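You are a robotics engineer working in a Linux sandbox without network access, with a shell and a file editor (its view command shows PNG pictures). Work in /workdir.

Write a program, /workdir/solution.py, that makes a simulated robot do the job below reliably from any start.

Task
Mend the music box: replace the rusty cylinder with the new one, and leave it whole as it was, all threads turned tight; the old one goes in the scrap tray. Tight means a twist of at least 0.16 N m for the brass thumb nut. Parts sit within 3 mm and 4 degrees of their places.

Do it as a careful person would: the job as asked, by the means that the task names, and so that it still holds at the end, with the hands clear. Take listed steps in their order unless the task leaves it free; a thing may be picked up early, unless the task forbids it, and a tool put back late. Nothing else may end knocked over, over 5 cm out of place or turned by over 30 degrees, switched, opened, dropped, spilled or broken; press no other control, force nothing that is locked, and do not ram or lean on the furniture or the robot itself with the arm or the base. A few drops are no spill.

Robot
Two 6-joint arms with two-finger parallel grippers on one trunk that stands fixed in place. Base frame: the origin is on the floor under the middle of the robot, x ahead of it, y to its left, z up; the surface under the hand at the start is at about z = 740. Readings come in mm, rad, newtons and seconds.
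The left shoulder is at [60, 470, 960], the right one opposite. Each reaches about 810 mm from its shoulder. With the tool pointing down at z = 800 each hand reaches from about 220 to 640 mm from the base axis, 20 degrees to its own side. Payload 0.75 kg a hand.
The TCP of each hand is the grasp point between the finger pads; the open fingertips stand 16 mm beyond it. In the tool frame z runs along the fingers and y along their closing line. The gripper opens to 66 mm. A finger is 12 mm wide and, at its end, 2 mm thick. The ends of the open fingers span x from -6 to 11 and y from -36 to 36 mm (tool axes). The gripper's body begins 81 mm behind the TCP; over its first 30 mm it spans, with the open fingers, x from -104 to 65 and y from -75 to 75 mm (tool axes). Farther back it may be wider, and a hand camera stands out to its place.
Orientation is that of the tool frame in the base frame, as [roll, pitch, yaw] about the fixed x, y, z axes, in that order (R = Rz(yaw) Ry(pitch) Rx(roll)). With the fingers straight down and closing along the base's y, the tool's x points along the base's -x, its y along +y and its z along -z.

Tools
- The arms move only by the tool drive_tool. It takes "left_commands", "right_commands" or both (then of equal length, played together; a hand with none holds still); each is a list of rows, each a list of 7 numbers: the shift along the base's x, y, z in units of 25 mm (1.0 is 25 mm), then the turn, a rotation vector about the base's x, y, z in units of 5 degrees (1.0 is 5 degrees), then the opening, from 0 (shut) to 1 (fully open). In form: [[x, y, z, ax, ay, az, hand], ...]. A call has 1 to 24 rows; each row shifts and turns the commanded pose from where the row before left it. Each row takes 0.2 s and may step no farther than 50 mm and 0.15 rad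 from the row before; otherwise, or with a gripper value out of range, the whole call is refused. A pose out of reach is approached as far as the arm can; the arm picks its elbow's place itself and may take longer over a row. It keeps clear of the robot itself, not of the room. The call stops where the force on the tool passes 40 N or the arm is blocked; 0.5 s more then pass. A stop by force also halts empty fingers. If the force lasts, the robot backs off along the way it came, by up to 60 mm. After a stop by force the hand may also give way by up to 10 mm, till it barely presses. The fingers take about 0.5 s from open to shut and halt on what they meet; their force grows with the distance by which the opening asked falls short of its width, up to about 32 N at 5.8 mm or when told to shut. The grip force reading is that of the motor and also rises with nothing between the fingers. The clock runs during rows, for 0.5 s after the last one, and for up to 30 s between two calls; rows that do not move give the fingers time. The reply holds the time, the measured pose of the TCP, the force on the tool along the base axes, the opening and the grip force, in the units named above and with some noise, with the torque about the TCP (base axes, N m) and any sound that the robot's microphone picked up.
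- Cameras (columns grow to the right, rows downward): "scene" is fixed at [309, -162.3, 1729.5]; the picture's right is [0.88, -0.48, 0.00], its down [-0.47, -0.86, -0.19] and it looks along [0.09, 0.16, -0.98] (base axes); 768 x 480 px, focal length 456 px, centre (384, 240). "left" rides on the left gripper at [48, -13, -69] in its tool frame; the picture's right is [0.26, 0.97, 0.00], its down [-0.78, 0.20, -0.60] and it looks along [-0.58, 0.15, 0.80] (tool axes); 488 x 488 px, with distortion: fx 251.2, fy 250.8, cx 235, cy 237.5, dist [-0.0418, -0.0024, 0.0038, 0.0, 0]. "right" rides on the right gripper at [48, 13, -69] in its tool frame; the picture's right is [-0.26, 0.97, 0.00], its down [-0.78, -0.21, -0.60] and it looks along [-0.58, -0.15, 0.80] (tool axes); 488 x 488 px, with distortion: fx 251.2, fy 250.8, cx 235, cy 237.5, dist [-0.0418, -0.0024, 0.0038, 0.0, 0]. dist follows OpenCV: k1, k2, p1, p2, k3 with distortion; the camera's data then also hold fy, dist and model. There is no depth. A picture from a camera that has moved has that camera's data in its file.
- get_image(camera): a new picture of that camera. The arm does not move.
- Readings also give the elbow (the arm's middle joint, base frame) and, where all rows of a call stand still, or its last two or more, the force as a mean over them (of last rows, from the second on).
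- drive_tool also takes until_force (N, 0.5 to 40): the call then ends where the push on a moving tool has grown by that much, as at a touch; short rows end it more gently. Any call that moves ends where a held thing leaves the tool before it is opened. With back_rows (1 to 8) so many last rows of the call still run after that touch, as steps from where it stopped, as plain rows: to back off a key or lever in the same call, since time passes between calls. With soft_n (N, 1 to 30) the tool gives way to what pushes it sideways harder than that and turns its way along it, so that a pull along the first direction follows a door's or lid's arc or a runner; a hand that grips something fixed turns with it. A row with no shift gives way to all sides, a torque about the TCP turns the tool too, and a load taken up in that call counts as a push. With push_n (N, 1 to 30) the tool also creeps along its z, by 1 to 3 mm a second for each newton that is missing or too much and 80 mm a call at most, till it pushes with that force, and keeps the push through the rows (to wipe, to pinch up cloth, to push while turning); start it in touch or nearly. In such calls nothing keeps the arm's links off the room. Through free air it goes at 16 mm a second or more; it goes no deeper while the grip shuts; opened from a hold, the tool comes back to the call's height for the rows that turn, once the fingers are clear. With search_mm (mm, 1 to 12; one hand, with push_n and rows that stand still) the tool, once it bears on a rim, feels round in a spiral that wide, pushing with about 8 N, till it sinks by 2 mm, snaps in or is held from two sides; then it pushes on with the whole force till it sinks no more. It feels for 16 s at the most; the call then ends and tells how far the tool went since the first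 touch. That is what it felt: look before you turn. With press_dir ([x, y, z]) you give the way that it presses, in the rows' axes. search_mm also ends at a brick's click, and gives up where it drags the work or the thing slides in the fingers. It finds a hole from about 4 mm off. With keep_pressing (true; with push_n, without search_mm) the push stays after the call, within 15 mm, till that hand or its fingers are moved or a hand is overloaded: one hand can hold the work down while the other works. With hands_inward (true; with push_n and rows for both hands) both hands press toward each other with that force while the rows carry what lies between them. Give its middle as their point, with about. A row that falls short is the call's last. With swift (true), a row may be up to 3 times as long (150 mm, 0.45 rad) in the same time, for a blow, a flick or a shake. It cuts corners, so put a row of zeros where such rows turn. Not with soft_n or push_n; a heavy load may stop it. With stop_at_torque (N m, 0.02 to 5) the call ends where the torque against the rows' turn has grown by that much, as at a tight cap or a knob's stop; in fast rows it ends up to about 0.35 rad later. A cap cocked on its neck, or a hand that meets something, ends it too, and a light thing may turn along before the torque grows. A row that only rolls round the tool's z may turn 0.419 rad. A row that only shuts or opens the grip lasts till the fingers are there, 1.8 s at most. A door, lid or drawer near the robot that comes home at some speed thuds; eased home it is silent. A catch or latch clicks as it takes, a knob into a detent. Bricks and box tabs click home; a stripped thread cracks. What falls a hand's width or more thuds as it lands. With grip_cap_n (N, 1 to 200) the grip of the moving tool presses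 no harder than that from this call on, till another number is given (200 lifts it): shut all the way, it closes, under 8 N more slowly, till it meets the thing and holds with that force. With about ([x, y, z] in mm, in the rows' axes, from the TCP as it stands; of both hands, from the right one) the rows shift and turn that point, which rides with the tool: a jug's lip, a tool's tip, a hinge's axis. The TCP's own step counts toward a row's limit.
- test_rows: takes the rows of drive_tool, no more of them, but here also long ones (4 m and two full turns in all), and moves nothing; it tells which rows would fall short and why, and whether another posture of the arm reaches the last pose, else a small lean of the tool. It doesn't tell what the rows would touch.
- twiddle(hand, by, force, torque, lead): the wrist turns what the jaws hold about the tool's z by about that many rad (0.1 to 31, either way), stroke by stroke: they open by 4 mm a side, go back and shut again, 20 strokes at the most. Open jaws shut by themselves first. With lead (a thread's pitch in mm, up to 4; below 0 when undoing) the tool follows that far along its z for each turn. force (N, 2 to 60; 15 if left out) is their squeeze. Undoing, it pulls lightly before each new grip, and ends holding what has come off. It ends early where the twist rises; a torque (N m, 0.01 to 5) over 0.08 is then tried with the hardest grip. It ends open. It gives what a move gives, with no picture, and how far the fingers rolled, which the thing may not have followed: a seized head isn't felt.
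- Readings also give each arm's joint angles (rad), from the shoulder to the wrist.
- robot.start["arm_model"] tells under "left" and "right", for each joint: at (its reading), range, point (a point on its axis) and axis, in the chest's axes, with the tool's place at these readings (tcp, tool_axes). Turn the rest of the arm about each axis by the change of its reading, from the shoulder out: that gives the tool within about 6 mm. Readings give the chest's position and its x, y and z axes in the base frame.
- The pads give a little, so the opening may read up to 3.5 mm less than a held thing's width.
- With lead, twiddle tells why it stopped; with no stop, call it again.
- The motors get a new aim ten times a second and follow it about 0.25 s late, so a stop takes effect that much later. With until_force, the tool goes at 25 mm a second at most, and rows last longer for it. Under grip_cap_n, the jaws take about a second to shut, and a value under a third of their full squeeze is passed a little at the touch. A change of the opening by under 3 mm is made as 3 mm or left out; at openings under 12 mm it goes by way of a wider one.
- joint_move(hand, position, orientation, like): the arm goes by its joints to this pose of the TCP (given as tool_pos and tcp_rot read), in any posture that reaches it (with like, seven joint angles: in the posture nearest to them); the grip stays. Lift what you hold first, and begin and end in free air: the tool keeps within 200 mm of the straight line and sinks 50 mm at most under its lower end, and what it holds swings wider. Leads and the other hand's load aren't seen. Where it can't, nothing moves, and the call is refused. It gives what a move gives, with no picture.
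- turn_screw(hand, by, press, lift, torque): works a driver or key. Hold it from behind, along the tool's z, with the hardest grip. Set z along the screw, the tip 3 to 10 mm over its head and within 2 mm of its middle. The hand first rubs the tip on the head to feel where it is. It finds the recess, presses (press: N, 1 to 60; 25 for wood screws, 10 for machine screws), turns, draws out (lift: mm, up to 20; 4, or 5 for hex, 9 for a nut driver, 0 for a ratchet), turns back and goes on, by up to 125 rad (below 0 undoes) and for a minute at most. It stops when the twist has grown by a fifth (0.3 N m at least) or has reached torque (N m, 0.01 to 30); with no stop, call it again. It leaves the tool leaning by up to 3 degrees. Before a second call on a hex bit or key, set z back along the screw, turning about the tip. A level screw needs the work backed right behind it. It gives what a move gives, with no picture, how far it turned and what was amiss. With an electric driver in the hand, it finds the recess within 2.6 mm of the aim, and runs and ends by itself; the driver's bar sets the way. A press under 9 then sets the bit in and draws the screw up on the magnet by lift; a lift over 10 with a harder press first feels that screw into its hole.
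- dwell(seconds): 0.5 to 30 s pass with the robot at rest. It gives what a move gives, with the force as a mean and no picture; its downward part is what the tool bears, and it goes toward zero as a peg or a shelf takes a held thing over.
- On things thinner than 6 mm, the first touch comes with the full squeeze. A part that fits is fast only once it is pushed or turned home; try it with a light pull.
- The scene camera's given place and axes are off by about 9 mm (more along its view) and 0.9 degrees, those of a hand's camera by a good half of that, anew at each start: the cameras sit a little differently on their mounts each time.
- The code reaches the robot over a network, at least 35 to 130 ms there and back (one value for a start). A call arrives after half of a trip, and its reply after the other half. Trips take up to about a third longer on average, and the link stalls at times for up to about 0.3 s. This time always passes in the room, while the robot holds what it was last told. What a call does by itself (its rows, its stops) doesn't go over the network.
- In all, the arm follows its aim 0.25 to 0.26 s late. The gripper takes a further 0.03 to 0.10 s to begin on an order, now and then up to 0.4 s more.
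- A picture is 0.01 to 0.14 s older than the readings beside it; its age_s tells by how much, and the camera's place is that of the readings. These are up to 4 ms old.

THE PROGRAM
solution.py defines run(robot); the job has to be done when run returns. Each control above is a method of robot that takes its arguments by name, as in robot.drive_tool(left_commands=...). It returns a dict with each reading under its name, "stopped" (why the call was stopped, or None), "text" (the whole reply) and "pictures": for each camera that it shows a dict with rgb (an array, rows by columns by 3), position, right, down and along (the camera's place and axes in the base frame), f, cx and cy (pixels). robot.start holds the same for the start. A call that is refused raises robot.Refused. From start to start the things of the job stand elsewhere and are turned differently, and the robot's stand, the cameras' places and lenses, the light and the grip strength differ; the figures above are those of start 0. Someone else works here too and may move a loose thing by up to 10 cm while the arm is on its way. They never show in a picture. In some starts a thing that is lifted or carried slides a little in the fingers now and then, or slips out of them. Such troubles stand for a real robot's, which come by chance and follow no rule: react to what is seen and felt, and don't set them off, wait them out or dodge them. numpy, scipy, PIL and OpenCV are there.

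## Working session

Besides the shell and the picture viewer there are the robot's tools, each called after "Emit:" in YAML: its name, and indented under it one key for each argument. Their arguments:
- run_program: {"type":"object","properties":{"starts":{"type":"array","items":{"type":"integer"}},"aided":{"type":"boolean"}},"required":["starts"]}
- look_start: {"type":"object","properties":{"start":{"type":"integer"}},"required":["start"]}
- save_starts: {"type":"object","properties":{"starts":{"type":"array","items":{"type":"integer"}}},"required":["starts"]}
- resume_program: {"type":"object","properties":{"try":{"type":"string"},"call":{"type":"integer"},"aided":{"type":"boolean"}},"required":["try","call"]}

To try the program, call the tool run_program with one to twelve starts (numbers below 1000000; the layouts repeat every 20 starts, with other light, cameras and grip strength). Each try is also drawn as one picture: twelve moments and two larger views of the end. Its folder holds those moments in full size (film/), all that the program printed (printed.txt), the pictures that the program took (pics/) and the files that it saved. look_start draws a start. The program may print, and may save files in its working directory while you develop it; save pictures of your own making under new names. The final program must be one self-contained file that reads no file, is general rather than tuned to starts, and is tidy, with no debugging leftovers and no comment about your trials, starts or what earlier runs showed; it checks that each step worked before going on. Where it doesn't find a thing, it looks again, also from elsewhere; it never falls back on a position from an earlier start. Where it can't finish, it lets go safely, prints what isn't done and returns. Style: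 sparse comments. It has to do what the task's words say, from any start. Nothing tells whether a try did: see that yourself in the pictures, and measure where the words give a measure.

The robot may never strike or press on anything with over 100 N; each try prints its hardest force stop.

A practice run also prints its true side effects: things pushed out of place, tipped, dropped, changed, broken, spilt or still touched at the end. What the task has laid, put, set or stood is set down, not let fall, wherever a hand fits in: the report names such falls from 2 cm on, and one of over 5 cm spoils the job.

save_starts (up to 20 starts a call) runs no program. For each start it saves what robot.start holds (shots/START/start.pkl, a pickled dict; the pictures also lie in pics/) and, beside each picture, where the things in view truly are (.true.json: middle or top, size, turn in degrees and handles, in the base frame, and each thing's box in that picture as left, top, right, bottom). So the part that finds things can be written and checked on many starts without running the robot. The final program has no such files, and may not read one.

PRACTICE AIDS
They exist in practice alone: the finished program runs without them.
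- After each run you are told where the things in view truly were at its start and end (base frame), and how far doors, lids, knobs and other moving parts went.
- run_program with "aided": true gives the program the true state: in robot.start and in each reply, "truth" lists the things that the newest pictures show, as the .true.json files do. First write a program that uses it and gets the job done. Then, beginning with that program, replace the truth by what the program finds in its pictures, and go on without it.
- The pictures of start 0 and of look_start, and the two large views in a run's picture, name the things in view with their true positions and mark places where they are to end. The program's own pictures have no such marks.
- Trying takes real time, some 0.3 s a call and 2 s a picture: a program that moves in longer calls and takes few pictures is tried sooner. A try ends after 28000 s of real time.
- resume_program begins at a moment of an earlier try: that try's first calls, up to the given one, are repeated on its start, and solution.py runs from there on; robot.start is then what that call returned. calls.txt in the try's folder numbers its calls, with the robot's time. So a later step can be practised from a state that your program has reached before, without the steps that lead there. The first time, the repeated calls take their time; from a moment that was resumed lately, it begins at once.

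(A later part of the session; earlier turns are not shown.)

```bash
cd /workdir; cat src/a_base.py src/b_arm.py
```

```text
import itertools

import cv2
import numpy as np
from scipy.spatial import ConvexHull
from scipy.spatial.transform import Rotation

MAT_Z = 746.0
MAT_HALF = np.array([180.0, 430.0])
PITCH = 20.0
FULL_OPEN = 66.0
JOINTS = [0, 1, 3, 4, 5, 6]
UP = np.array([0.0, 0.0, 1.0])
FINGER = [(-2, 0, 16), (9, 0, 16), (-2, 3, 16), (9, 3, 16), (-10, 0, -20), (11, 0, -5), (12.5, 10, -5),
          (-12, 4, -50), (18, 3, -50), (18, 32, -45), (-12, 32, -45)]
KNUCKLE = list(itertools.product((-12, 19), (4, 60), (-33, -57))) + [(25, 4, -45), (25, 60, -45)]


class Failed(Exception):
    """A step could not be done."""


def rot(v):
    return cv2.Rodrigues(np.asarray(v, float))[0]


def rotvec(R):
    return Rotation.from_matrix(R).as_rotvec()


def unit(v):
    v = np.asarray(v, float)
    return v / np.maximum(np.linalg.norm(v, axis=-1, keepdims=True), 1e-12)


def wrap(a, period=2 * np.pi):
    return (a + period / 2) % period - period / 2


def nearest_rotation(M):
    u, _, vt = np.linalg.svd(np.asarray(M, float))
    return u @ vt


class Pose:
    def __init__(self, p=(0, 0, 0), R=None):
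        self.p = np.array(p, float)
        self.R = np.eye(3) if R is None else np.array(R, float)

    def __mul__(self, other):
        return Pose(self(other.p), self.R @ other.R)

    def __call__(self, points):
        return np.asarray(points, float) @ self.R.T + self.p

    def inv(self):
        return Pose(-self.p @ self.R, self.R.T)

    def moved(self, d):
        """Shifted by d[:3] and turned about its origin by d[3:], in the outer axes."""
        return Pose(self.p + d[:3], rot(d[3:]) @ self.R if len(d) > 3 else self.R)

    def raised(self, dz):
        return Pose(self.p + dz * UP, self.R)

    def minus(self, other):
        return np.r_[self.p - other.p, rotvec(self.R @ other.R.T)]

    @property
    def yaw(self):
        return np.arctan2(self.R[1, 0], self.R[0, 0])

    @property
    def tilt(self):
        return np.arccos(np.clip(self.R[2, 2], -1, 1))


def flat(x, y, z, yaw=0.0):
    return Pose((x, y, z), rot(yaw * UP))


def hand_down(p, heading, lean=0.0):
    """Tool pose with the camera looking along heading; lean swings the fingers that way."""
    return Pose(p, rot(heading * UP) @ rot([0, -lean, 0]) @ np.diag([-1.0, 1.0, -1.0]))


def finger_corners(opening):
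    return [(np.array(part, float) + [0, opening / 2, 0]) * [1, side, 1]
            for side in (1, -1) for part in (FINGER, KNUCKLE)]


class View:
    """A picture with its lens and the camera's pose."""

    def __init__(self, picture):
        self.rgb = np.asarray(picture['rgb'], np.uint8)
        self.f = np.array([picture['f'], picture.get('fy', picture['f'])], float)
        self.c = np.array([picture['cx'], picture['cy']], float)
        self.dist = np.array(picture.get('dist', np.zeros(5)), float)
        axes = np.array([picture['right'], picture['down'], picture['along']], float).T
        self.given = self.pose = Pose(picture['position'], nearest_rotation(axes))
        self.smooth = cv2.GaussianBlur(self.rgb.astype(np.float32), (0, 0), 0.8)
        self.light = cv2.GaussianBlur(self.smooth.mean(2), (0, 0), 6) + 20
        self.free = np.ones(self.rgb.shape[:2], bool)
        self.tool, self.opening = None, FULL_OPEN

    def mask_fingers(self):
        mask = np.zeros(self.free.shape, np.uint8)
        for corners in finger_corners(self.opening):
            uv = self.project(self.tool((corners[:, None] + corners).reshape(-1, 3) / 2))
            cv2.fillConvexPoly(mask, cv2.convexHull(uv.astype(np.int32)), 1)
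        self.free = cv2.dilate(mask, np.ones((7, 7), np.uint8)) == 0

    def project(self, points):
        q = (np.asarray(points, float) - self.pose.p) @ self.pose.R
        xy = q[..., :2] / np.maximum(q[..., 2:], 1e-3)
        x, y = xy[..., 0], xy[..., 1]
        r2 = np.minimum(x * x + y * y, 4.0)
        k1, k2, p1, p2, k3 = self.dist
        g = 1 + r2 * (k1 + r2 * (k2 + r2 * k3))
        u = x * g + 2 * p1 * x * y + p2 * (r2 + 2 * x * x)
        v = y * g + p1 * (r2 + 2 * y * y) + 2 * p2 * x * y
        return np.clip(np.stack([u, v], -1) * self.f + self.c, -1e4, 1e4)

    def rays(self, uv):
        """Rays through pixels, in the camera's axes."""
        uv = np.asarray(uv, float)
        K = np.array([[self.f[0], 0, self.c[0]], [0, self.f[1], self.c[1]], [0, 0, 1]])
        n = cv2.undistortPointsIter(uv.reshape(-1, 1, 2), K, self.dist, None, None, (3, 20, 1e-8))
        return np.concatenate([n.reshape(uv.shape), np.ones(uv.shape[:-1] + (1,))], -1)

    def on_level(self, uv, z):
        d = self.rays(uv) @ self.pose.R.T
        return self.pose.p + d * ((z - self.pose.p[2]) / np.minimum(d[..., 2], -1e-3))[..., None]

    def contains(self, uv, margin=3):
        return np.all((uv >= margin) & (uv < np.array(self.free.shape[::-1]) - margin), axis=-1)

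    def sees(self, uv):
        h, w = self.free.shape
        return self.contains(uv) & self.free[np.clip(uv[..., 1], 0, h - 1).astype(int),
                                             np.clip(uv[..., 0], 0, w - 1).astype(int)]

    def sample(self, uv, image=None):
        image = self.smooth if image is None else image
        m = uv.reshape(-1, uv.shape[-2], 2).astype(np.float32)
        out = cv2.remap(image, m[..., 0], m[..., 1], cv2.INTER_LINEAR, borderMode=cv2.BORDER_REPLICATE)
        return out.reshape(uv.shape[:-1] + image.shape[2:])


def is_blue(c):
    r, g, b = c[..., 0], c[..., 1], c[..., 2]
    return (b > 1.2 * r + 2) & (b > 1.12 * g) & (g > 0.98 * r) & (b > 25)


def grid_points(view):
    """Points on the mat's printed lines: rays and normals of the planes through the lines."""
    f = view.rgb.astype(np.float32)
    g = cv2.GaussianBlur(np.log(f[..., :2].mean(2) + 12), (0, 0), 1.3)
    gx, gy = cv2.Sobel(g, -1, 1, 0) / 8, cv2.Sobel(g, -1, 0, 1) / 8
    xx, yy, xy = cv2.Sobel(g, -1, 2, 0) / 4, cv2.Sobel(g, -1, 0, 2) / 4, cv2.Sobel(g, -1, 1, 1) / 4
    root = np.hypot((xx - yy) / 2, xy)
    across, along = root - (xx + yy) / 2, np.abs((xx + yy) / 2 + root)
    angle = 0.5 * np.arctan2(-2 * xy, yy - xx)
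    nx, ny = np.cos(angle), np.sin(angle)
    t = (gx * nx + gy * ny) / np.maximum(across, 1e-9)
    blue = is_blue(cv2.GaussianBlur(f, (0, 0), 1.5)) & view.free
    blue = cv2.erode(blue.astype(np.uint8), np.ones((5, 5), np.uint8), borderValue=0) > 0
    if blue.sum() < 500:
        return np.zeros((0, 3)), np.zeros((0, 3))
    ok = blue & (across > 3 * np.median(along[blue])) & (along < 0.6 * across)
    ok &= (np.abs(t * nx) <= 0.55) & (np.abs(t * ny) <= 0.55)
    field = np.dstack([np.cos(2 * angle), np.sin(2 * angle), np.ones_like(g)]) * (ok * across)[..., None]
    field = cv2.GaussianBlur(field, (0, 0), 2.5)
    ok &= np.hypot(field[..., 0], field[..., 1]) > 0.75 * field[..., 2]
    _, labels, stats, _ = cv2.connectedComponentsWithStats(ok.astype(np.uint8))
    v, u = np.nonzero(ok & (stats[labels, 4] >= 5))
    if len(u) < 10:
        return np.zeros((0, 3)), np.zeros((0, 3))
    a = 0.5 * np.arctan2(field[v, u, 1], field[v, u, 0])
    uv = np.c_[u + (t * nx)[v, u], v + (t * ny)[v, u]]
    rays = view.rays(uv)
    return rays, unit(np.cross(rays, view.rays(uv + np.c_[-np.sin(a), np.cos(a)])))


def search_grid(rays, normals, guess):
    """Coarse camera pose from the lines' directions and spacing, nearest to the guess."""
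    R = guess.R
    keep = unit(rays @ R.T)[:, 2] < -0.35
    rays, normals = rays[keep], normals[keep]
    rows = np.arange(len(rays))
    for scale in (0.2, 0.15, 0.1, 0.07, 0.05, 0.04, 0.04, 0.04):
        N = normals @ R.T
        k = (np.abs(N[:, 1]) < np.abs(N[:, 0])).astype(int)
        e, J = N[rows, k], np.cross(N, np.eye(3)[k])
        w = 1 / (1 + (e / scale) ** 2) ** 2
        R = rot(-np.linalg.solve(J.T @ (J * w[:, None]) + np.eye(3), J.T @ (w * e))) @ R
    D = unit(rays @ R.T)
    slope, w = D[rows, 1 - k] / -D[:, 2], D[:, 2] ** 4 * (np.abs(e) < 0.12)
    heights = guess.p[2] - MAT_Z + np.arange(-35, 35, 0.5)
    Z = np.array([np.exp(2j * np.pi * heights[:, None] * slope[k != j] / PITCH) @ w[k != j] for j in (0, 1)])
    i = np.abs(Z).sum(0).argmax()
    xy = guess.p[:2] + wrap(-np.angle(Z[:, i]) * PITCH / (2 * np.pi) - guess.p[:2], PITCH)
    return Pose((*xy, heights[i] + MAT_Z), R)


def fit_grid(rays, normals, pose, prior, prior_info, focal):
    """Refines a camera pose on the grid; gives it with its information and the inliers."""
    N = normals @ pose.R.T
    keep = (unit(rays @ pose.R.T)[:, 2] < -0.3) & (np.abs(N[:, :2]).min(1) < 0.15)
    rays, k = rays[keep], (np.abs(N[keep, 1]) > np.abs(N[keep, 0])).astype(int)
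    if len(rays) < 60:
        return pose, np.zeros((6, 6)), 0, 0.0
    rows = np.arange(len(rays))
    for scale in (6, 4, 3, 2, 1.5, 1, 0.7, 0.5, 0.5, 0.5):
        D, h = rays @ pose.R.T, pose.p[2] - MAT_Z
        line = np.round((pose.p[k] - h * D[rows, k] / D[:, 2]) / PITCH) * PITCH
        N = np.zeros((len(rays), 3))
        N[rows, k], N[:, 2] = h, line - pose.p[k]
        gain = focal / np.linalg.norm((N @ pose.R)[:, :2], axis=1)
        e = (N * D).sum(1) * gain
        J = np.c_[np.zeros((len(rays), 2)), D[rows, k], np.cross(D, N)]
        J[rows, k] = -D[:, 2]
        J *= gain[:, None]
        spacing = -PITCH * D[:, 2] * gain
        w = 0.25 * (spacing > 6) / (1 + (e / np.clip(spacing / 6, 0.3, scale)) ** 2) ** 2
        info, pull = J.T @ (J * w[:, None]), J.T @ (w * e)
        pose = pose.moved(-np.linalg.solve(info + prior_info, pull + prior_info @ pose.minus(prior)))
    inliers = np.abs(e) < 0.8
    return pose.moved(-np.linalg.solve(info + 0.02 * prior_info, pull)), info, inliers.sum(), inliers.mean()


def mat_offset(views):
    """Whole grid steps by which to shift these views so that the mat's middle is the origin."""
    xs, ys = np.arange(-398, 400, 4.0), np.arange(-798, 800, 4.0)
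    X, Y = np.meshgrid(xs, ys, indexing='ij')
    votes = np.zeros(X.shape)
    for view in views:
        P = np.dstack([X, Y, np.full_like(X, MAT_Z)])
        uv = view.project(P)
        c = view.sample(uv)
        seen = view.sees(uv) & (unit(P - view.pose.p)[..., 2] < -0.45)
        wood = (c[..., 0] > 1.15 * c[..., 2]) & (c[..., 0] > 70)
        votes += seen * (1.0 * is_blue(c) - 0.7 * wood)
    total = cv2.integral(votes)
    a, b = (MAT_HALF / 2).astype(int)
    score = total[a:, b:] - total[:-a, b:] - total[a:, :-b] + total[:-a, :-b]
    i, j = np.meshgrid(np.arange(score.shape[0]), np.arange(score.shape[1]), indexing='ij')
    cx, cy = xs[0] - 2 + 4 * i + MAT_HALF[0], ys[0] - 2 + 4 * j + MAT_HALF[1]
    best = np.unravel_index(score.argmax(), score.shape)
    return -PITCH * np.round(np.array([cx[best], cy[best] - PITCH / 2]) / PITCH), score[best] * 16
CAMERA_MOUNT = {
    'left': Pose((47.5, -12.8, -70.0), nearest_rotation(
        [[0.255, -0.776, -0.577], [0.967, 0.205, 0.152], [0.0, -0.596, 0.803]])),
    'right': Pose((47.5, 12.8, -69.2), nearest_rotation(
        [[-0.256, -0.776, -0.576], [0.967, -0.205, -0.154], [0.001, -0.596, 0.803]])),
}
# Errors of an arm: joint zeros, foot, camera mount, sag, and a remainder that depends on the posture.
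ERROR_SD = np.r_[0.015, 0.01, 0.01, 0.06, 0.03, 0.04, 8, 8, 4, 0.004, 0.006, 0.02,
                 5, 5, 5, 0.007, 0.007, 0.007, 0.005, 0.005, 0.5, 0.5, 0.4, 0.0015, 0.0015, 0.001]
FRICTION_BAND = np.array([3.2, 12.0, 9.0, 2.0, 3.5, 3.0]) * 1e-3
DROOP = np.array([0, -14.0, -8.0, 0, 0, 0]) * 1e-3
LEAST_STEP = np.array([1.0, 3.0, 3.0, 1.5, 1.5, 1.5]) * 1e-3
# Outlines of an open finger's end: the tip's edge, the pad's front edge, the back.
FINGER_FAR = [((0, 0, 15.25), (7.5, 0, 15.25)), ((-2.45, 0, 13), (-9.7, 0, -20)), ((8.4, 2.5, 13), (12.1, 10, -5))]
FINGER_NEAR = [((0, 0, 14.45), (7.5, 0, 14.1)), ((-1.6, 0, 13), (-4.15, 0, -20)), ((8.6, 2.5, 13), (12.35, 10, -5))]


class Arm:
    def __init__(self, cell, name):
        self.cell, self.name = cell, name
        start = cell.reading
        model = start['arm_model'][name]
        chest = Pose(start['chest position'], nearest_rotation(np.array(start['chest axes']).T))
        self.zero = np.array(model['at'])[JOINTS]
        self.limits = np.array(model['range'])[JOINTS]
        self.points = chest(np.array(model['point'])[JOINTS])
        self.axes = unit(np.array(model['axis'])[JOINTS]) @ chest.R.T
        self.home = chest * Pose(model['tcp'], nearest_rotation(np.array(model['tool_axes']).T))
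        self.errors, self.cov = np.zeros(26), np.diag(ERROR_SD ** 2)
        self.q = self.zero.copy()
        self.bias = np.zeros(6)
        self.read()
        self.q_seen, self.slack = self.q.copy(), np.zeros(6)
        self.grip = 1.0
        self.aim_R = np.diag([-1.0, 1, -1])

    def get(self, what):
        return self.cell.reading[f'{self.name}_{what}']

    @property
    def opening(self):
        return float(self.get('opening'))

    def read(self):
        self.read_pose = Pose(self.get('tool_pos'), Rotation.from_euler('xyz', self.get('tcp_rot')).as_matrix())
        self.q = self.solve(self.read_pose.moved(self.bias), np.array(self.get('joint angles'))[JOINTS], self.chain)

    def chain(self, q):
        """Nominal tool pose in the base frame, and its Jacobian."""
        link, axes, points = Pose(), [], []
        for axis, point, angle in zip(self.axes, self.points, q - self.zero):
            axes.append(link.R @ axis)
            points.append(link(point))
            R = rot(axis * angle)
            link = link * Pose(point - R @ point, R)
        tool, axes = link * self.home, np.array(axes)
        return tool, np.vstack([np.cross(axes, tool.p - np.array(points)).T, axes.T])

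    def true_chain(self, q, errors=None):
        """True tool pose in the mat's frame, and its Jacobian."""
        x = self.errors if errors is None else errors
        lever = self.chain(q)[1][2] / 400
        tool, J = self.chain(q + x[:6] + np.r_[0, x[18:20] * lever[1:3], 0, 0, 0])
        foot = Pose(self.points[1])
        frame = self.cell.base * foot.moved(x[6:12]) * foot.inv()
        return (frame * tool).moved(x[20:]), np.vstack([frame.R @ J[:3], frame.R @ J[3:]])

    def mount(self, errors=None):
        return CAMERA_MOUNT[self.name].moved((self.errors if errors is None else errors)[12:18])

    @property
    def pose(self):
        return self.true_chain(self.q)[0]

    @property
    def foot(self):
        return self.cell.base(self.points[1] + self.errors[6:9])[:2]

    def solve(self, pose, q, chain):
        q = q.copy()
        for _ in range(40):
            tool, J = chain(q)
            e = pose.minus(tool)
            if np.abs(e * [1, 1, 1, 200, 200, 200]).max() < 0.005:
                break
            W = np.array([1, 1, 1, 200, 200, 200])[:, None] * J
            step = np.linalg.solve(W.T @ W + 20 * np.eye(6), W.T @ (e * [1, 1, 1, 200, 200, 200]))
            q += step / max(1.0, np.abs(step).max() / 0.4)
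            q[2] = max(q[2], 0.1)
        return q

    def joints_for(self, pose):
        """Joint readings that bring the true tool to this pose, or None if out of reach."""
        out = pose.p[:2] - self.foot
        side = -1 if self.name == 'left' else 1
        turn = side * wrap(np.arctan2(out[1], out[0]) - self.cell.base.yaw)
        seed = np.array([turn, 0.5, 1.5, 0.0, 1.1, turn])
        tool, J = self.true_chain(seed)
        seed[5] += wrap(pose.yaw - tool.yaw) * np.sign(J[5, 5])
        q = self.solve(pose, seed, self.true_chain)
        q[5] = wrap(q[5])
        miss = pose.minus(self.true_chain(q)[0])
        inside = np.all(q > self.limits[:, 0] + 0.06) and np.all(q < self.limits[:, 1] - 0.06)
        return q if inside and q[2] > 0.4 and np.linalg.norm(miss[:3]) < 0.5 else None

    def call(self, method, **arguments):
        self.cell.reading = getattr(self.cell.robot, method)(**arguments)
        for arm in self.cell.arms:
            arm.read()
        return self.cell.reading

    def drive(self, rows, **options):
        for row in rows:
            self.aim_R = rot(np.radians(5) * np.array(row[3:])) @ self.aim_R
        rows = [[float(v) for v in row] + [float(self.grip)] for row in rows]
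        return self.call('drive_tool', **{f'{self.name}_commands': rows}, **options)

    def rest(self, rows=2, **options):
        return self.drive(np.zeros((rows, 6)), **options)

    def follow(self, path, **options):
        """Plays commanded poses (base frame); tells why it stopped, if it did.

        A joint trails its command by its friction, so the command is known from the joint and its slack."""
        before, q_aim = self.q.copy(), self.q + DROOP + self.slack
        aim = self.chain(q_aim)[0]
        path = split_steps(aim, path)
        for i in range(0, len(path), 24):
            part, last = path[i:i + 24], self.q.copy()
            rows = [b.minus(a) / np.r_[[25.0] * 3, [np.radians(5)] * 3] for a, b in zip([aim] + part, part)]
            stopped = self.drive(rows, **options)['stopped']
            if stopped:
                self.slack = np.zeros(6)
                return stopped
            aim = part[-1]
        lag = self.solve(aim, self.q, self.chain) - self.q - DROOP
        moved = self.q - (last if len(path) % 24 > 3 else before)
        self.slack = np.where(np.abs(moved) > 2 * LEAST_STEP, FRICTION_BAND * np.sign(moved),
                              np.clip(lag, -FRICTION_BAND, FRICTION_BAND))
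        return None

    def steer(self, goal, step=25.0, turn=0.13, **options):
        """Goes straight to these joint readings, leading each joint by its friction."""
        change = goal - self.q
        lead = DROOP + FRICTION_BAND * np.sign(change) * (np.abs(change) > LEAST_STEP / 2)
        a, b = self.chain(self.q)[0], self.chain(goal)[0]
        sweep = np.linalg.norm(b.minus(a)[3:]) if abs(change[5]) < 2 else np.abs(change[[0, 4, 5]]).sum()
        n = int(np.ceil(max(np.linalg.norm(b.p - a.p) / step, sweep / turn, 1)))
        pace = np.r_[0.4, np.ones(n - 1), 0.5, 0.15] if n > 2 else np.ones(n)
        path = []
        for t in np.cumsum(pace) / pace.sum():
            between = self.q + t * change
            q = self.solve(Pose(a.p + t * (b.p - a.p), self.chain(between)[0].R), between, self.chain)
            path.append(self.chain(q + lead)[0])
        return self.follow(path, **options)

    def move(self, pose, **options):
        goal = self.joints_for(pose)
        if goal is None:
            raise Failed(f'the {self.name} hand cannot reach {np.round(pose.p)}')
        return self.steer(goal, **options)

    def settle(self, pose, tolerance=(0.4, 0.4, 1.5, 0.008, 0.008, 0.004), tries=8):
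        """Works the tool onto a pose, moving only the joints that can take the small steps."""
        scale = np.array(tolerance)
        for _ in range(tries):
            tool, J = self.true_chain(self.q)
            e, J = pose.minus(tool) / scale, J / scale[:, None]
            if np.abs(e).max() < 1:
                return True
            best = (np.inf, None)
            for chosen in itertools.product((False, True), repeat=6):
                chosen, step = np.array(chosen), np.zeros(6)
                if chosen.any():
                    step[chosen] = np.linalg.lstsq(J[:, chosen], e, rcond=None)[0]
                    step = np.sign(step) * np.maximum(np.abs(step), LEAST_STEP)
                    cost = np.sum((e - J @ step) ** 2) + np.sum((J * LEAST_STEP * chosen * 0.5) ** 2)
                    best = min(best, (cost, step), key=lambda item: item[0])
            if self.steer(self.q + best[1]):
                return False
        return np.abs(pose.minus(self.pose) / scale).max() < 1

    def roll(self, angle, step=0.4, **options):
        """Turns the tool about its own axis, counterclockwise as seen from behind it."""
        n = int(np.ceil(abs(angle) / step))
        row = np.r_[0, 0, 0, -self.aim_R[:, 2] * angle / n / np.radians(5)]
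        for i in range(0, n, 24):
            stopped = self.drive([row] * min(n - i, 24), **options)['stopped']
            if stopped:
                break
        self.slack[5] = FRICTION_BAND[5] * np.sign(angle)
        return stopped

    def set_grip(self, width, **options):
        self.grip = float(np.clip(width / FULL_OPEN, 0, 1))
        self.rest(1, **options)

    def absorb(self, H, residual, noise):
        gain = self.cov @ H.T @ np.linalg.inv(H @ self.cov @ H.T + noise)
        self.errors += gain @ residual
        self.cov -= gain @ H @ self.cov
        self.cov = (self.cov + self.cov.T) / 2

    def camera(self, q, errors=None):
        return self.true_chain(q, errors)[0] * self.mount(errors)

    def camera_slopes(self, q):
        pose = self.camera(q)
        return np.array([self.camera(q, self.errors + 1e-3 * s).minus(pose) for s in np.diag(ERROR_SD)]).T / (
            1e-3 * ERROR_SD)

    def snap(self):
        view = View(self.cell.robot.get_image(camera=self.name)['pictures'][self.name])
        tool = view.given * CAMERA_MOUNT[self.name].inv()
        view.q = self.solve(tool, self.q, self.chain)
        view.tool, view.opening = tool * CAMERA_MOUNT[self.name] * self.mount().inv(), self.opening
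        view.mask_fingers()
        self.bias += 0.3 * (tool.minus(self.read_pose) - self.bias)
        self.q = view.q.copy()
        return view

    def learn(self, view, measured, info):
        noise = np.linalg.inv(info + 1e-9 * np.eye(6)) + np.diag([0.1, 0.1, 0.1, 4e-4, 4e-4, 4e-4]) ** 2
        errors, cov = self.errors.copy(), self.cov.copy()
        for _ in range(2):
            H = self.camera_slopes(view.q)
            residual = measured.minus(self.camera(view.q)) + H @ (self.errors - errors)
            self.errors, self.cov = errors.copy(), cov.copy()
            self.absorb(H, residual, noise)

    def look(self):
        """Takes a picture, finds the camera's true pose on the mat's grid, and learns from it."""
        view = self.snap()
        keep = np.exp(-np.linalg.norm(view.q - self.q_seen) / 0.6 - 0.03)
        fade = np.r_[np.ones(20), np.full(6, keep)]
        self.errors *= fade
        self.cov = self.cov * np.outer(fade, fade) + np.diag((1 - fade ** 2) * ERROR_SD ** 2)
        self.cov[[6, 7, 11], [6, 7, 11]] += np.array([0.05, 0.05, 1e-4]) ** 2
        self.q_seen = view.q
        guess, H = self.camera(view.q), self.camera_slopes(view.q)
        spread = H @ self.cov @ H.T + np.diag([1.5, 1.5, 1.5, 0.005, 0.005, 0.005]) ** 2
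        rays, normals = grid_points(view)
        fit = (guess, None, 0, 0.0)
        if len(rays) > 100:
            fit = fit_grid(rays, normals, guess, guess, np.linalg.inv(spread), view.f[0])
            if fit[3] < 0.8 and len(rays) > 500:
                coarse = search_grid(rays, normals, guess)
                other = fit_grid(rays, normals, coarse, guess, np.linalg.inv(spread) / 25, view.f[0])
                fit = max(fit, other, key=lambda item: item[2])
        measured, info, count, share = fit
        view.on_grid = count > 100 and share > 0.7
        view.stat = (count, share, measured.minus(guess))
        if view.on_grid:
            jump = measured.minus(guess)
            if jump @ np.linalg.solve(H @ self.cov @ H.T + np.linalg.inv(info + 1e-9 * np.eye(6)), jump) > 40:
                self.cov[20:, 20:] += np.diag(jump ** 2)
            self.learn(view, measured, info)
        view.tool = self.true_chain(view.q)[0]
        view.pose = view.tool * self.mount()
        return view

    def calibrate_mount(self, view):
        """Finds where the camera sits on the hand from the outlines of the open fingers."""
        grey = np.log(view.smooth.mean(2) + 25)
        points, owners = [], []
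        for side in (1, -1):
            lines = FINGER_NEAR if (side < 0) == (self.name == 'left') else FINGER_FAR
            for (a, b), n in zip(lines, (8, 24, 20)):
                points.append((np.linspace(a, b, n) + [0, self.opening / 2, 0]) * [1, side, 1])
                owners.append([3, side * (self.opening / 2 + 2), 4])

        def outline(shift):
            view.pose = self.mount().moved(shift)
            uv = [view.project(p) for p in points]
            normals = [unit((a[-1] - a[0])[::-1] * [-1, 1]) for a in uv]
            normals = [n * np.sign(n @ (a.mean(0) - view.project(o))) for n, a, o in zip(normals, uv, owners)]
            return np.vstack(uv), np.vstack([np.tile(n, (len(a), 1)) for n, a in zip(normals, uv)])

        world_pose = view.pose
        uv, normals = outline(np.zeros(3))
        slopes = np.stack([outline(d)[0] - uv for d in np.eye(3)], -1)
        shifts = np.array(list(itertools.product(np.arange(-15, 15.1, 1.0), repeat=3)))
        moved = uv[::3] + np.einsum('nij,sj->sni', slopes[::3], shifts)
        contrast = view.sample(moved + 2 * normals[::3], grey) - view.sample(moved - 2 * normals[::3], grey)
        shift = shifts[np.clip(contrast, -0.3, 0.3).mean(1).argmax()]
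        for reach in (5, 3, 2, 2):
            uv, normals = outline(shift)
            J = np.stack([((outline(shift + d)[0] - uv) * normals).sum(1) for d in np.eye(3)], -1)
            steps = np.arange(-reach, reach + 0.01, 0.25)
            profile = view.sample(uv[:, None] + steps[:, None] * normals[:, None]).mean(2)
            slope = cv2.GaussianBlur(np.gradient(profile, axis=1), (9, 1), 2)
            e = steps[slope.argmax(1)]
            w = (slope.max(1) > 1) / (1 + (e / (0.3 * reach)) ** 2) ** 2
            shift = shift + np.linalg.solve(J.T @ (J * w[:, None]) + 0.01 * np.eye(3), J.T @ (w * e))
        view.pose = world_pose
        good = (np.abs(e) < 0.8) & (slope.max(1) > 1)
        self.mount_stat = (self.mount().p + shift, good.mean())
        if min(good[:52].mean(), good[52:].mean()) < 0.6:
            return False
        self.absorb(np.eye(26)[12:15], shift, np.diag([0.3, 0.25, 0.4]) ** 2)
        return True


def split_steps(start, path):
    out = []
    for pose in path:
        d = pose.minus(start)
        n = int(np.ceil(max(np.linalg.norm(d[:3]) / 48, np.linalg.norm(d[3:]) / 0.145, 1)))
        out += [start.moved(d * (i + 1) / n) for i in range(n)]
        start = pose
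    return out


class Cell:
    """The robot with its two arms, located on the mat. The mat's grid is the world frame."""

    def __init__(self, robot):
        self.robot, self.reading = robot, robot.start
        self.base = Pose((-400, -40, 0))
        self.arms = []
        self.left, self.right = Arm(self, 'left'), Arm(self, 'right')
        self.arms = [self.left, self.right]

    def locate(self):
        """Looks at the mat with each hand, finds its outline, and calibrates the hand cameras."""
        views = []
        for arm, side in ((self.left, 1), (self.right, -1)):
            for x, y, z in ((290, 270, 1040), (300, 200, 1060), (260, 330, 1060), (330, 300, 1000)):
                arm.move(self.base * hand_down((x, side * y + 40, z), 0, -0.2))
                arm.rest()
                view = arm.snap()
                rays, normals = grid_points(view)
                if len(rays) < 500:
                    continue
                guess = arm.camera(view.q)
                view.pose, info, count, share = fit_grid(
                    rays, normals, search_grid(rays, normals, guess), guess, np.eye(6) * 1e-3, view.f[0])
                shift, area = mat_offset([view])
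                if share < 0.8 or area < 40000:
                    continue
                view.pose = view.pose.moved(np.r_[shift, 0])
                if arm is self.left:
                    self.base = self.base.moved(np.r_[view.pose.p[:2] - guess.p[:2], 0])
                elif np.abs(view.pose.p - guess.p).max() > 60:
                    continue
                if arm.calibrate_mount(view):
                    arm.learn(view, view.pose, info)
                    arm.q_seen = view.q
                    view.tool = arm.true_chain(view.q)[0]
                    views.append(view)
                    break
            else:
                raise Failed(f'the {arm.name} hand does not find the craft board')
        return views
```

```bash
cd /workdir; cat src/c_sight.py src/d_parts.py dev.py solution.py
```

```text
class Shape:
    """A part in its own axes: convex solids that hide things, and the edges it is known by."""

    def __init__(self):
        self.solids, self.points, self.tangents, self.flanks = [], [], [], []

    def solid(self, corners):
        self.solids.append(np.unique(ConvexHull(corners).equations.round(6), axis=0))
        return self

    def line(self, a, b, gap=2.0):
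        a, b = np.array(a, float), np.array(b, float)
        n = max(int(np.linalg.norm(b - a) / gap), 2)
        self.points += list(a + (b - a) * ((np.arange(n) + 0.5) / n)[:, None])
        self.tangents += [unit(b - a)] * n
        return self

    def frame(self, xs, ys, z, cut=0.5, gap=2.0):
        for x in xs:
            self.line((x, ys[0] + cut, z), (x, ys[1] - cut, z), gap)
        for y in ys:
            self.line((xs[0] + cut, y, z), (xs[1] - cut, y, z), gap)
        return self

    def block(self, xs, ys, zs, gap=2.0, foot=False):
        self.solid(list(itertools.product(xs, ys, zs))).frame(xs, ys, zs[1], gap=gap)
        for x, y in itertools.product(xs, ys):
            self.line((x, y, zs[0] + 0.5), (x, y, zs[1] - 0.5), gap)
        return self.frame(xs, ys, zs[0], gap=gap) if foot else self

    def ring(self, centre, radius, axis=2, gap=1.5):
        out = spokes(axis, max(int(2 * np.pi * radius / gap), 12))
        self.points += list(centre + radius * out)
        self.tangents += list(np.cross(np.eye(3)[axis], out))
        return self

    def drum(self, a, b, radius, ends=(0, 1), gap=1.5):
        a, b = np.array(a, float), np.array(b, float)
        axis = np.abs(b - a).argmax()
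        self.solid(np.vstack([a + radius * spokes(axis, 16), b + radius * spokes(axis, 16)]))
        self.flanks.append((a, b, radius, gap))
        for end in ends:
            self.ring((a, b)[end], radius, axis, gap)
        return self

    def edges(self, eye):
        """Edge points and their directions, as seen from eye."""
        flanks = Shape()
        for a, b, radius, gap in self.flanks:
            axis = unit(b - a)
            out = eye - a - axis * ((eye - a) @ axis)
            k = radius / np.linalg.norm(out)
            for side in (1, -1) if k < 0.9 else ():
                d = radius * (k * unit(out) + side * np.sqrt(1 - k * k) * np.cross(axis, unit(out)))
                flanks.line(a + d, b + d, gap)
        return np.array(self.points + flanks.points), np.array(self.tangents + flanks.tangents)

    def hides(self, points, eye, margin=-0.25):
        hidden = np.zeros(len(points), bool)
        for faces in self.solids:
            start = points @ faces[:, :3].T + faces[:, 3] - margin
            rate = (eye - points) @ faces[:, :3].T
            t = -start / np.where(np.abs(rate) < 1e-9, 1e-9, rate)
            hidden |= np.where(rate <= -1e-9, t, 0).max(1) < np.minimum(np.where(rate > -1e-9, t, 1).min(1), 1)
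        return hidden


def spokes(axis, n):
    a = 2 * np.pi * np.arange(n) / n
    return np.roll(np.c_[np.zeros(n), np.cos(a), np.sin(a)], axis, 1)


def fingers(opening):
    shape = Shape()
    for corners in finger_corners(opening):
        shape.solid(corners)
    return shape


class Sighting:
    """The visible edges of a part in one view, with the picture's contrast across each."""

    def __init__(self, view, shape, pose, others, reach):
        eye = view.pose.p
        points, tangents = shape.edges(pose.inv()(eye))
        world = pose(points)
        uv = view.project(world)
        keep = view.contains(uv, 4) & (unit(world - eye) @ view.pose.R[:, 2] > 0.45)
        keep[keep] = ~shape.hides(points[keep], pose.inv()(eye))
        for other, where, margin in [(s, p, -0.25) for s, p in others] + [(fingers(view.opening), view.tool, 0.3)]:
            keep[keep] = ~other.hides(where.inv()(world[keep]), where.inv()(eye), margin)
        self.view, self.points, self.uv = view, points[keep], uv[keep]
        along = view.project(pose(self.points + 0.1 * tangents[keep])) - self.uv
        self.normals = unit(along[:, ::-1] * [-1, 1])
        self.steps = np.arange(-reach, reach + 0.01, 0.5)
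        self.contrast = np.zeros((len(self.points), len(self.steps)))
        if len(self.points):
            across = self.uv[:, None] + np.arange(-reach - 1.5, reach + 1.51, 0.5)[:, None] * self.normals[:, None]
            profile = sum(view.sample(across + k * unit(along)[:, None]) for k in (-1.5, 0, 1.5)) / 3
            step = (profile[:, 6:] + profile[:, 5:-1] + profile[:, 4:-2]
                    - profile[:, :-6] - profile[:, 1:-5] - profile[:, 2:-4]) / 3
            across = across[:, 3:-3]
            self.contrast = np.linalg.norm(step, axis=2) / view.sample(across, view.light) * view.contains(across, 1)

    def offsets(self, pose):
        return ((self.view.project(pose(self.points)) - self.uv) * self.normals).sum(1)

    def slopes(self, pose):
        at = self.offsets(pose)
        return np.stack([(self.offsets(pose.moved(d * 1e-3)) - at) * 1e3 for d in np.eye(6)], 1)

    def peaks(self):
        c = self.contrast
        left, mid, right = c[:, :-2], c[:, 1:-1], c[:, 2:]
        is_peak = (mid > left) & (mid >= right) & (mid > 0.06)
        where = self.steps[1:-1] + 0.25 * (left - right) / np.minimum(left - 2 * mid + right, -1e-6)
        return where, is_peak * mid / (mid + 0.15)


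class Fit:
    """A part's pose as matched to its edges in some views, with how well it matches."""

    def __init__(self, views, shape, guess, spread, others=(), axes=None):
        """spread: how far the guess may be off, in x, y, z and about them (the given or the outer axes)."""
        basis = np.kron(np.eye(2), np.eye(3) if axes is None else axes) * np.array(spread, float)
        basis = basis[:, np.array(spread) > 0]
        self.pose, self.share, self.count = guess, 0.0, 0
        x = self.search(views, shape, others, basis)
        for widths in ((2.0, 1.5, 1.2), (1.0, 0.8, 0.8)):
            self.pose = guess.moved(basis @ x)
            seen = [Sighting(view, shape, self.pose, others, 4) for view in views]
            where, strength = [np.vstack(a) for a in zip(*[s.peaks() for s in seen])]
            J, x0 = np.vstack([s.slopes(self.pose) for s in seen]) @ basis, x.copy()
            for width in np.repeat(widths, 3):
                e = where - (J @ (x - x0))[:, None]
                w = strength * np.exp(-0.5 * (e / width) ** 2)
                w /= w.sum(1, keepdims=True) + 0.25
                info = J.T @ (J * w.sum(1)[:, None]) + np.eye(len(x))
                x = x + np.linalg.solve(info, J.T @ (w * e).sum(1) - x)
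        self.pose = guess.moved(basis @ x)
        self.hits = (strength * np.exp(-0.5 * (e / 0.8) ** 2)).max(1, initial=0)
        self.count, self.share = len(e), self.hits.sum() / max(len(e), 10)
        self.sd = np.sqrt(np.diag(basis @ np.linalg.inv(info) @ basis.T))

    def search(self, views, shape, others, basis):
        """Tries poses all over the spread, closing in on the best."""
        seen = [Sighting(view, shape, self.pose, others, 1) for view in views]
        J = np.vstack([s.slopes(self.pose) for s in seen]) @ basis
        n = basis.shape[1]
        if len(J) < 10:
            return np.zeros(n)
        reach = int(np.clip(1.5 * np.linalg.norm(J, axis=1).max(), 4, 60))
        contrast = np.vstack([Sighting(view, shape, self.pose, others, reach).contrast for view in views])
        every = max(len(J) // 250, 1)
        contrast, J = (contrast / (contrast + 0.2))[::every].astype(np.float32), J[::every]
        rng, rows = np.random.default_rng(0), np.arange(len(J))
        xs = np.vstack([np.zeros(n), rng.uniform(-1.2, 1.2, (1500, n))])
        for size in (0.25, 0.12, 0.06, 0.03, 0):
            blurred = cv2.GaussianBlur(contrast, (0, 0), max(size * reach / 2, 1.0), sigmaY=0.01)
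            index = np.clip(np.round(2 * (xs @ J.T + reach)).astype(int), 0, 4 * reach)
            score = blurred[rows, index].mean(1) - 0.01 * (xs ** 2).sum(1)
            best = xs[np.argsort(-score)[:20]]
            xs = np.vstack([best, (best + size * rng.normal(size=(30, 20, n)) * 0.7).reshape(-1, n)])
        return best[0]
def case_shape():
    s = Shape().block((-118.5, 118.5), (-59.6, 59.6), (0, 37.5), 5).block((-112, 112), (-51.8, 51.8), (39, 45.2), 4)
    s.block((-33, 43), (-44, -2), (67.3, 69.3), 3).block((-33, 43), (-44, -24), (45, 67.3), 3)
    s.drum((-66, -28, 45), (-66, -28, 62), 16, gap=2.5)
    for k in (-1, 0, 1):
        s.ring(np.array([5.1 + 27 * k, -34, 69.8]), 3.4)
    for k in (-1, 1):
        s.block(sorted((47 * k, 93.7 * k)), (0.3, 23.7), (45, 72), 3, foot=True)
    return s


def cover_shape():
    s = Shape().block((-119.1, 119.1), (-59.1, 59.1), (0, 70), 4, foot=True)
    for k in (-1, 1):
        s.frame(sorted((16 * k, 104 * k)), (-44, 44), 70, cut=7, gap=3)
    return s.drum((0, 0, 84), (0, 0, 91.5), 10, (1,), 1.0)


def bridge_shape():
    s = Shape().block((-53, 53), (-5.7, 5.7), (15.3, 23.5), foot=True)
    for k in (-1, 1):
        s.block(sorted((47.1 * k, 93.9 * k)), (-11.8, 11.8), (0.2, 4.6), foot=True)
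        s.block(sorted((47.5 * k, 53 * k)), (-5.7, 5.7), (4.6, 23.5))
    return s


def nut_shape():
    s = Shape().drum((0, 0, 16), (0, 0, 26), 13.1, (0,), 1.0).drum((0, 0, 0), (0, 0, 16), 7.3, (0,))
    s.solid(np.vstack([12.3 * spokes(2, 16) + 26.9 * UP, 20 * UP]))
    return s.ring(26.9 * UP, 12.3, gap=1.0).ring(26.9 * UP, 3.15, gap=0.6)


def cylinder_shape():
    s = Shape().drum((-33.4, 0, 0), (43.6, 0, 0), 13.2).drum((-45, 0, 0), (-40, 0, 0), 15.5)
    return s.drum((-59, 0, 0), (59, 0, 0), 2.5)


CASE, COVER, BRIDGE, NUT, CYLINDER = case_shape(), cover_shape(), bridge_shape(), nut_shape(), cylinder_shape()
COVER_SEAT, BRIDGE_SEAT, CYLINDER_SEAT = Pose((0, 0, 39)), Pose((0, 12, 72)), Pose((0, 12, 68.3))
NUT_SEATS = [Pose((-82, 12, 77)), Pose((82, 12, 77))]
# development loader: executes src/*.py in one namespace
import glob,os,pickle,numpy as np
np.set_printoptions(precision=2,suppress=True,linewidth=200)
for _f in sorted(glob.glob('/workdir/src/*.py')):
    exec(compile(open(_f).read(),_f,'exec'),globals())
VIEWS=[]
_look=Arm.look
def _dlook(self,tag=''):
    v=_look(self); v.tag=tag; v.hand=self.name; VIEWS.append(v)
    d={k:x for k,x in v.__dict__.items() if k not in ('smooth','light','free')}
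    os.makedirs('views',exist_ok=True); pickle.dump(d,open('views/%03d.pkl'%(len(VIEWS)-1),'wb'))
    return v
Arm.look=_dlook
def loadview(f):
    v=View.__new__(View); v.__dict__.update(pickle.load(open(f,'rb')))
    v.smooth=cv2.GaussianBlur(v.rgb.astype(np.float32),(0,0),0.8); v.light=cv2.GaussianBlur(v.smooth.mean(2),(0,0),6)+20; v.free=np.ones(v.rgb.shape[:2],bool); v.mask_fingers(); return v
def deg(d): return np.r_[d[:3],np.degrees(d[3:])]
def truth_mat(truth):
    b=[x for x in truth if 'board' in x['name']][0]
    B=flat(*b['centre'][:2],0,np.radians(b['yaw']+90))*Pose((0,-10,0))
    out={}
    for x in truth:
        if 'centre' in x: out.setdefault(x['name'],B.inv()*flat(*x['centre'],np.radians(x['yaw'])))
    return B,out
def save(a,path):
    cv2.imwrite(path,np.ascontiguousarray(a[...,::-1]))

def overlay(v,items,scale=2,crop=None,gamma=0.7):
    im=cv2.resize((255*(v.rgb/255.)**gamma).astype(np.uint8),None,fx=scale,fy=scale,interpolation=cv2.INTER_CUBIC)
    allp=[]
    for i,(sh,po) in enumerate(items):
        s=Sighting(v,sh,po,items[:i]+items[i+1:],1)
        for u in (s.uv+0.5)*scale-0.5:
            cv2.circle(im,(int(round(u[0]*16)),int(round(u[1]*16))),12,[(0,255,0),(255,0,255),(0,255,255),(255,0,0)][i%4],-1,cv2.LINE_AA,4)
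    if crop is not None:
        c=(v.project(crop[0])*scale).astype(int); h=crop[1]
        im=cv2.copyMakeBorder(im,h,h,h,h,0); c=np.clip(c,0,int(488*scale)); im=im[c[1]:c[1]+2*h,c[0]:c[0]+2*h]
    return im
def sheet(ims,cols,path='/workdir/v/o1.png'):
    ims=list(ims)+[np.zeros_like(ims[0])]*(-len(ims)%cols)
    save(np.vstack([np.hstack(ims[i:i+cols]) for i in range(0,len(ims),cols)]),path)
class Counter:
    def __init__(s,robot,n=0): s._r=robot; s.n=n; s.start=robot.start; s.Refused=robot.Refused; s.log=[]
    def __getattr__(s,k):
        f=getattr(s._r,k)
        def g(**a):
            s.n+=1; r=f(**a)
            if 'truth' in r: s.truth=r['truth']
            return r
        return g
def checkpoint(name,cell,*state):
    r=cell.robot; rd=cell.reading; cell.robot=None; cell.reading={k:v for k,v in rd.items() if k!='pictures'}
    pickle.dump((r.n,len(VIEWS),cell,state),open(f'ck_{name}.pkl','wb')); cell.robot=r; cell.reading=rd
    print(f'== checkpoint {name} call {r.n} t {rd["t"]}')
def restore(path,robot):
    n,nv,cell,state=pickle.load(open('/workdir/runs/'+path,'rb')); cell.robot=Counter(robot,n); VIEWS.extend([None]*nv)
    return (cell,)+state
import sys; sys.path.insert(0,'/workdir')
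from dev import *
def run(robot):
    cell=Cell(Counter(robot)); a=cell.left
    log=[]
    cmd=Pose(a.read_pose.p,np.diag([-1.,1,-1]))
    def go(P,n=1,tag=''):
        nonlocal cmd
        d=P.minus(cmd); n=max(n,int(np.ceil(max(np.linalg.norm(d[:3])/25,np.linalg.norm(d[3:])/.1))))
        a.drive([d/n/np.r_[[25.]*3,[np.radians(5)]*3]]*n); cmd=P
        rec(tag)
    def rec(tag):
        r=cell.reading
        log.append(dict(tag=tag,t=r['t'],c=a.solve(cmd,a.q,a.chain),q=a.q.copy(),F=np.r_[r.get('left_mean force',r['left_force']),r['left_torque']],J=a.chain(a.q)[1]))
    go(hand_down((400,150,930),0)); a.rest(3); rec('rest')
    c0=log[-1]['c']
    for j,amp in ((1,.002),(2,.002),(0,.0007),(4,.001),(3,.001),(5,.001)):
        c=c0.copy()
        for s in [1]*12+[-1]*22+[1]*16:
            c[j]+=s*amp; go(a.chain(c)[0],1,f'j{j}')
        for k in range(3): a.rest(8); rec(f'j{j}')
        c0=c
    pickle.dump(log,open('log.pkl','wb'))
```

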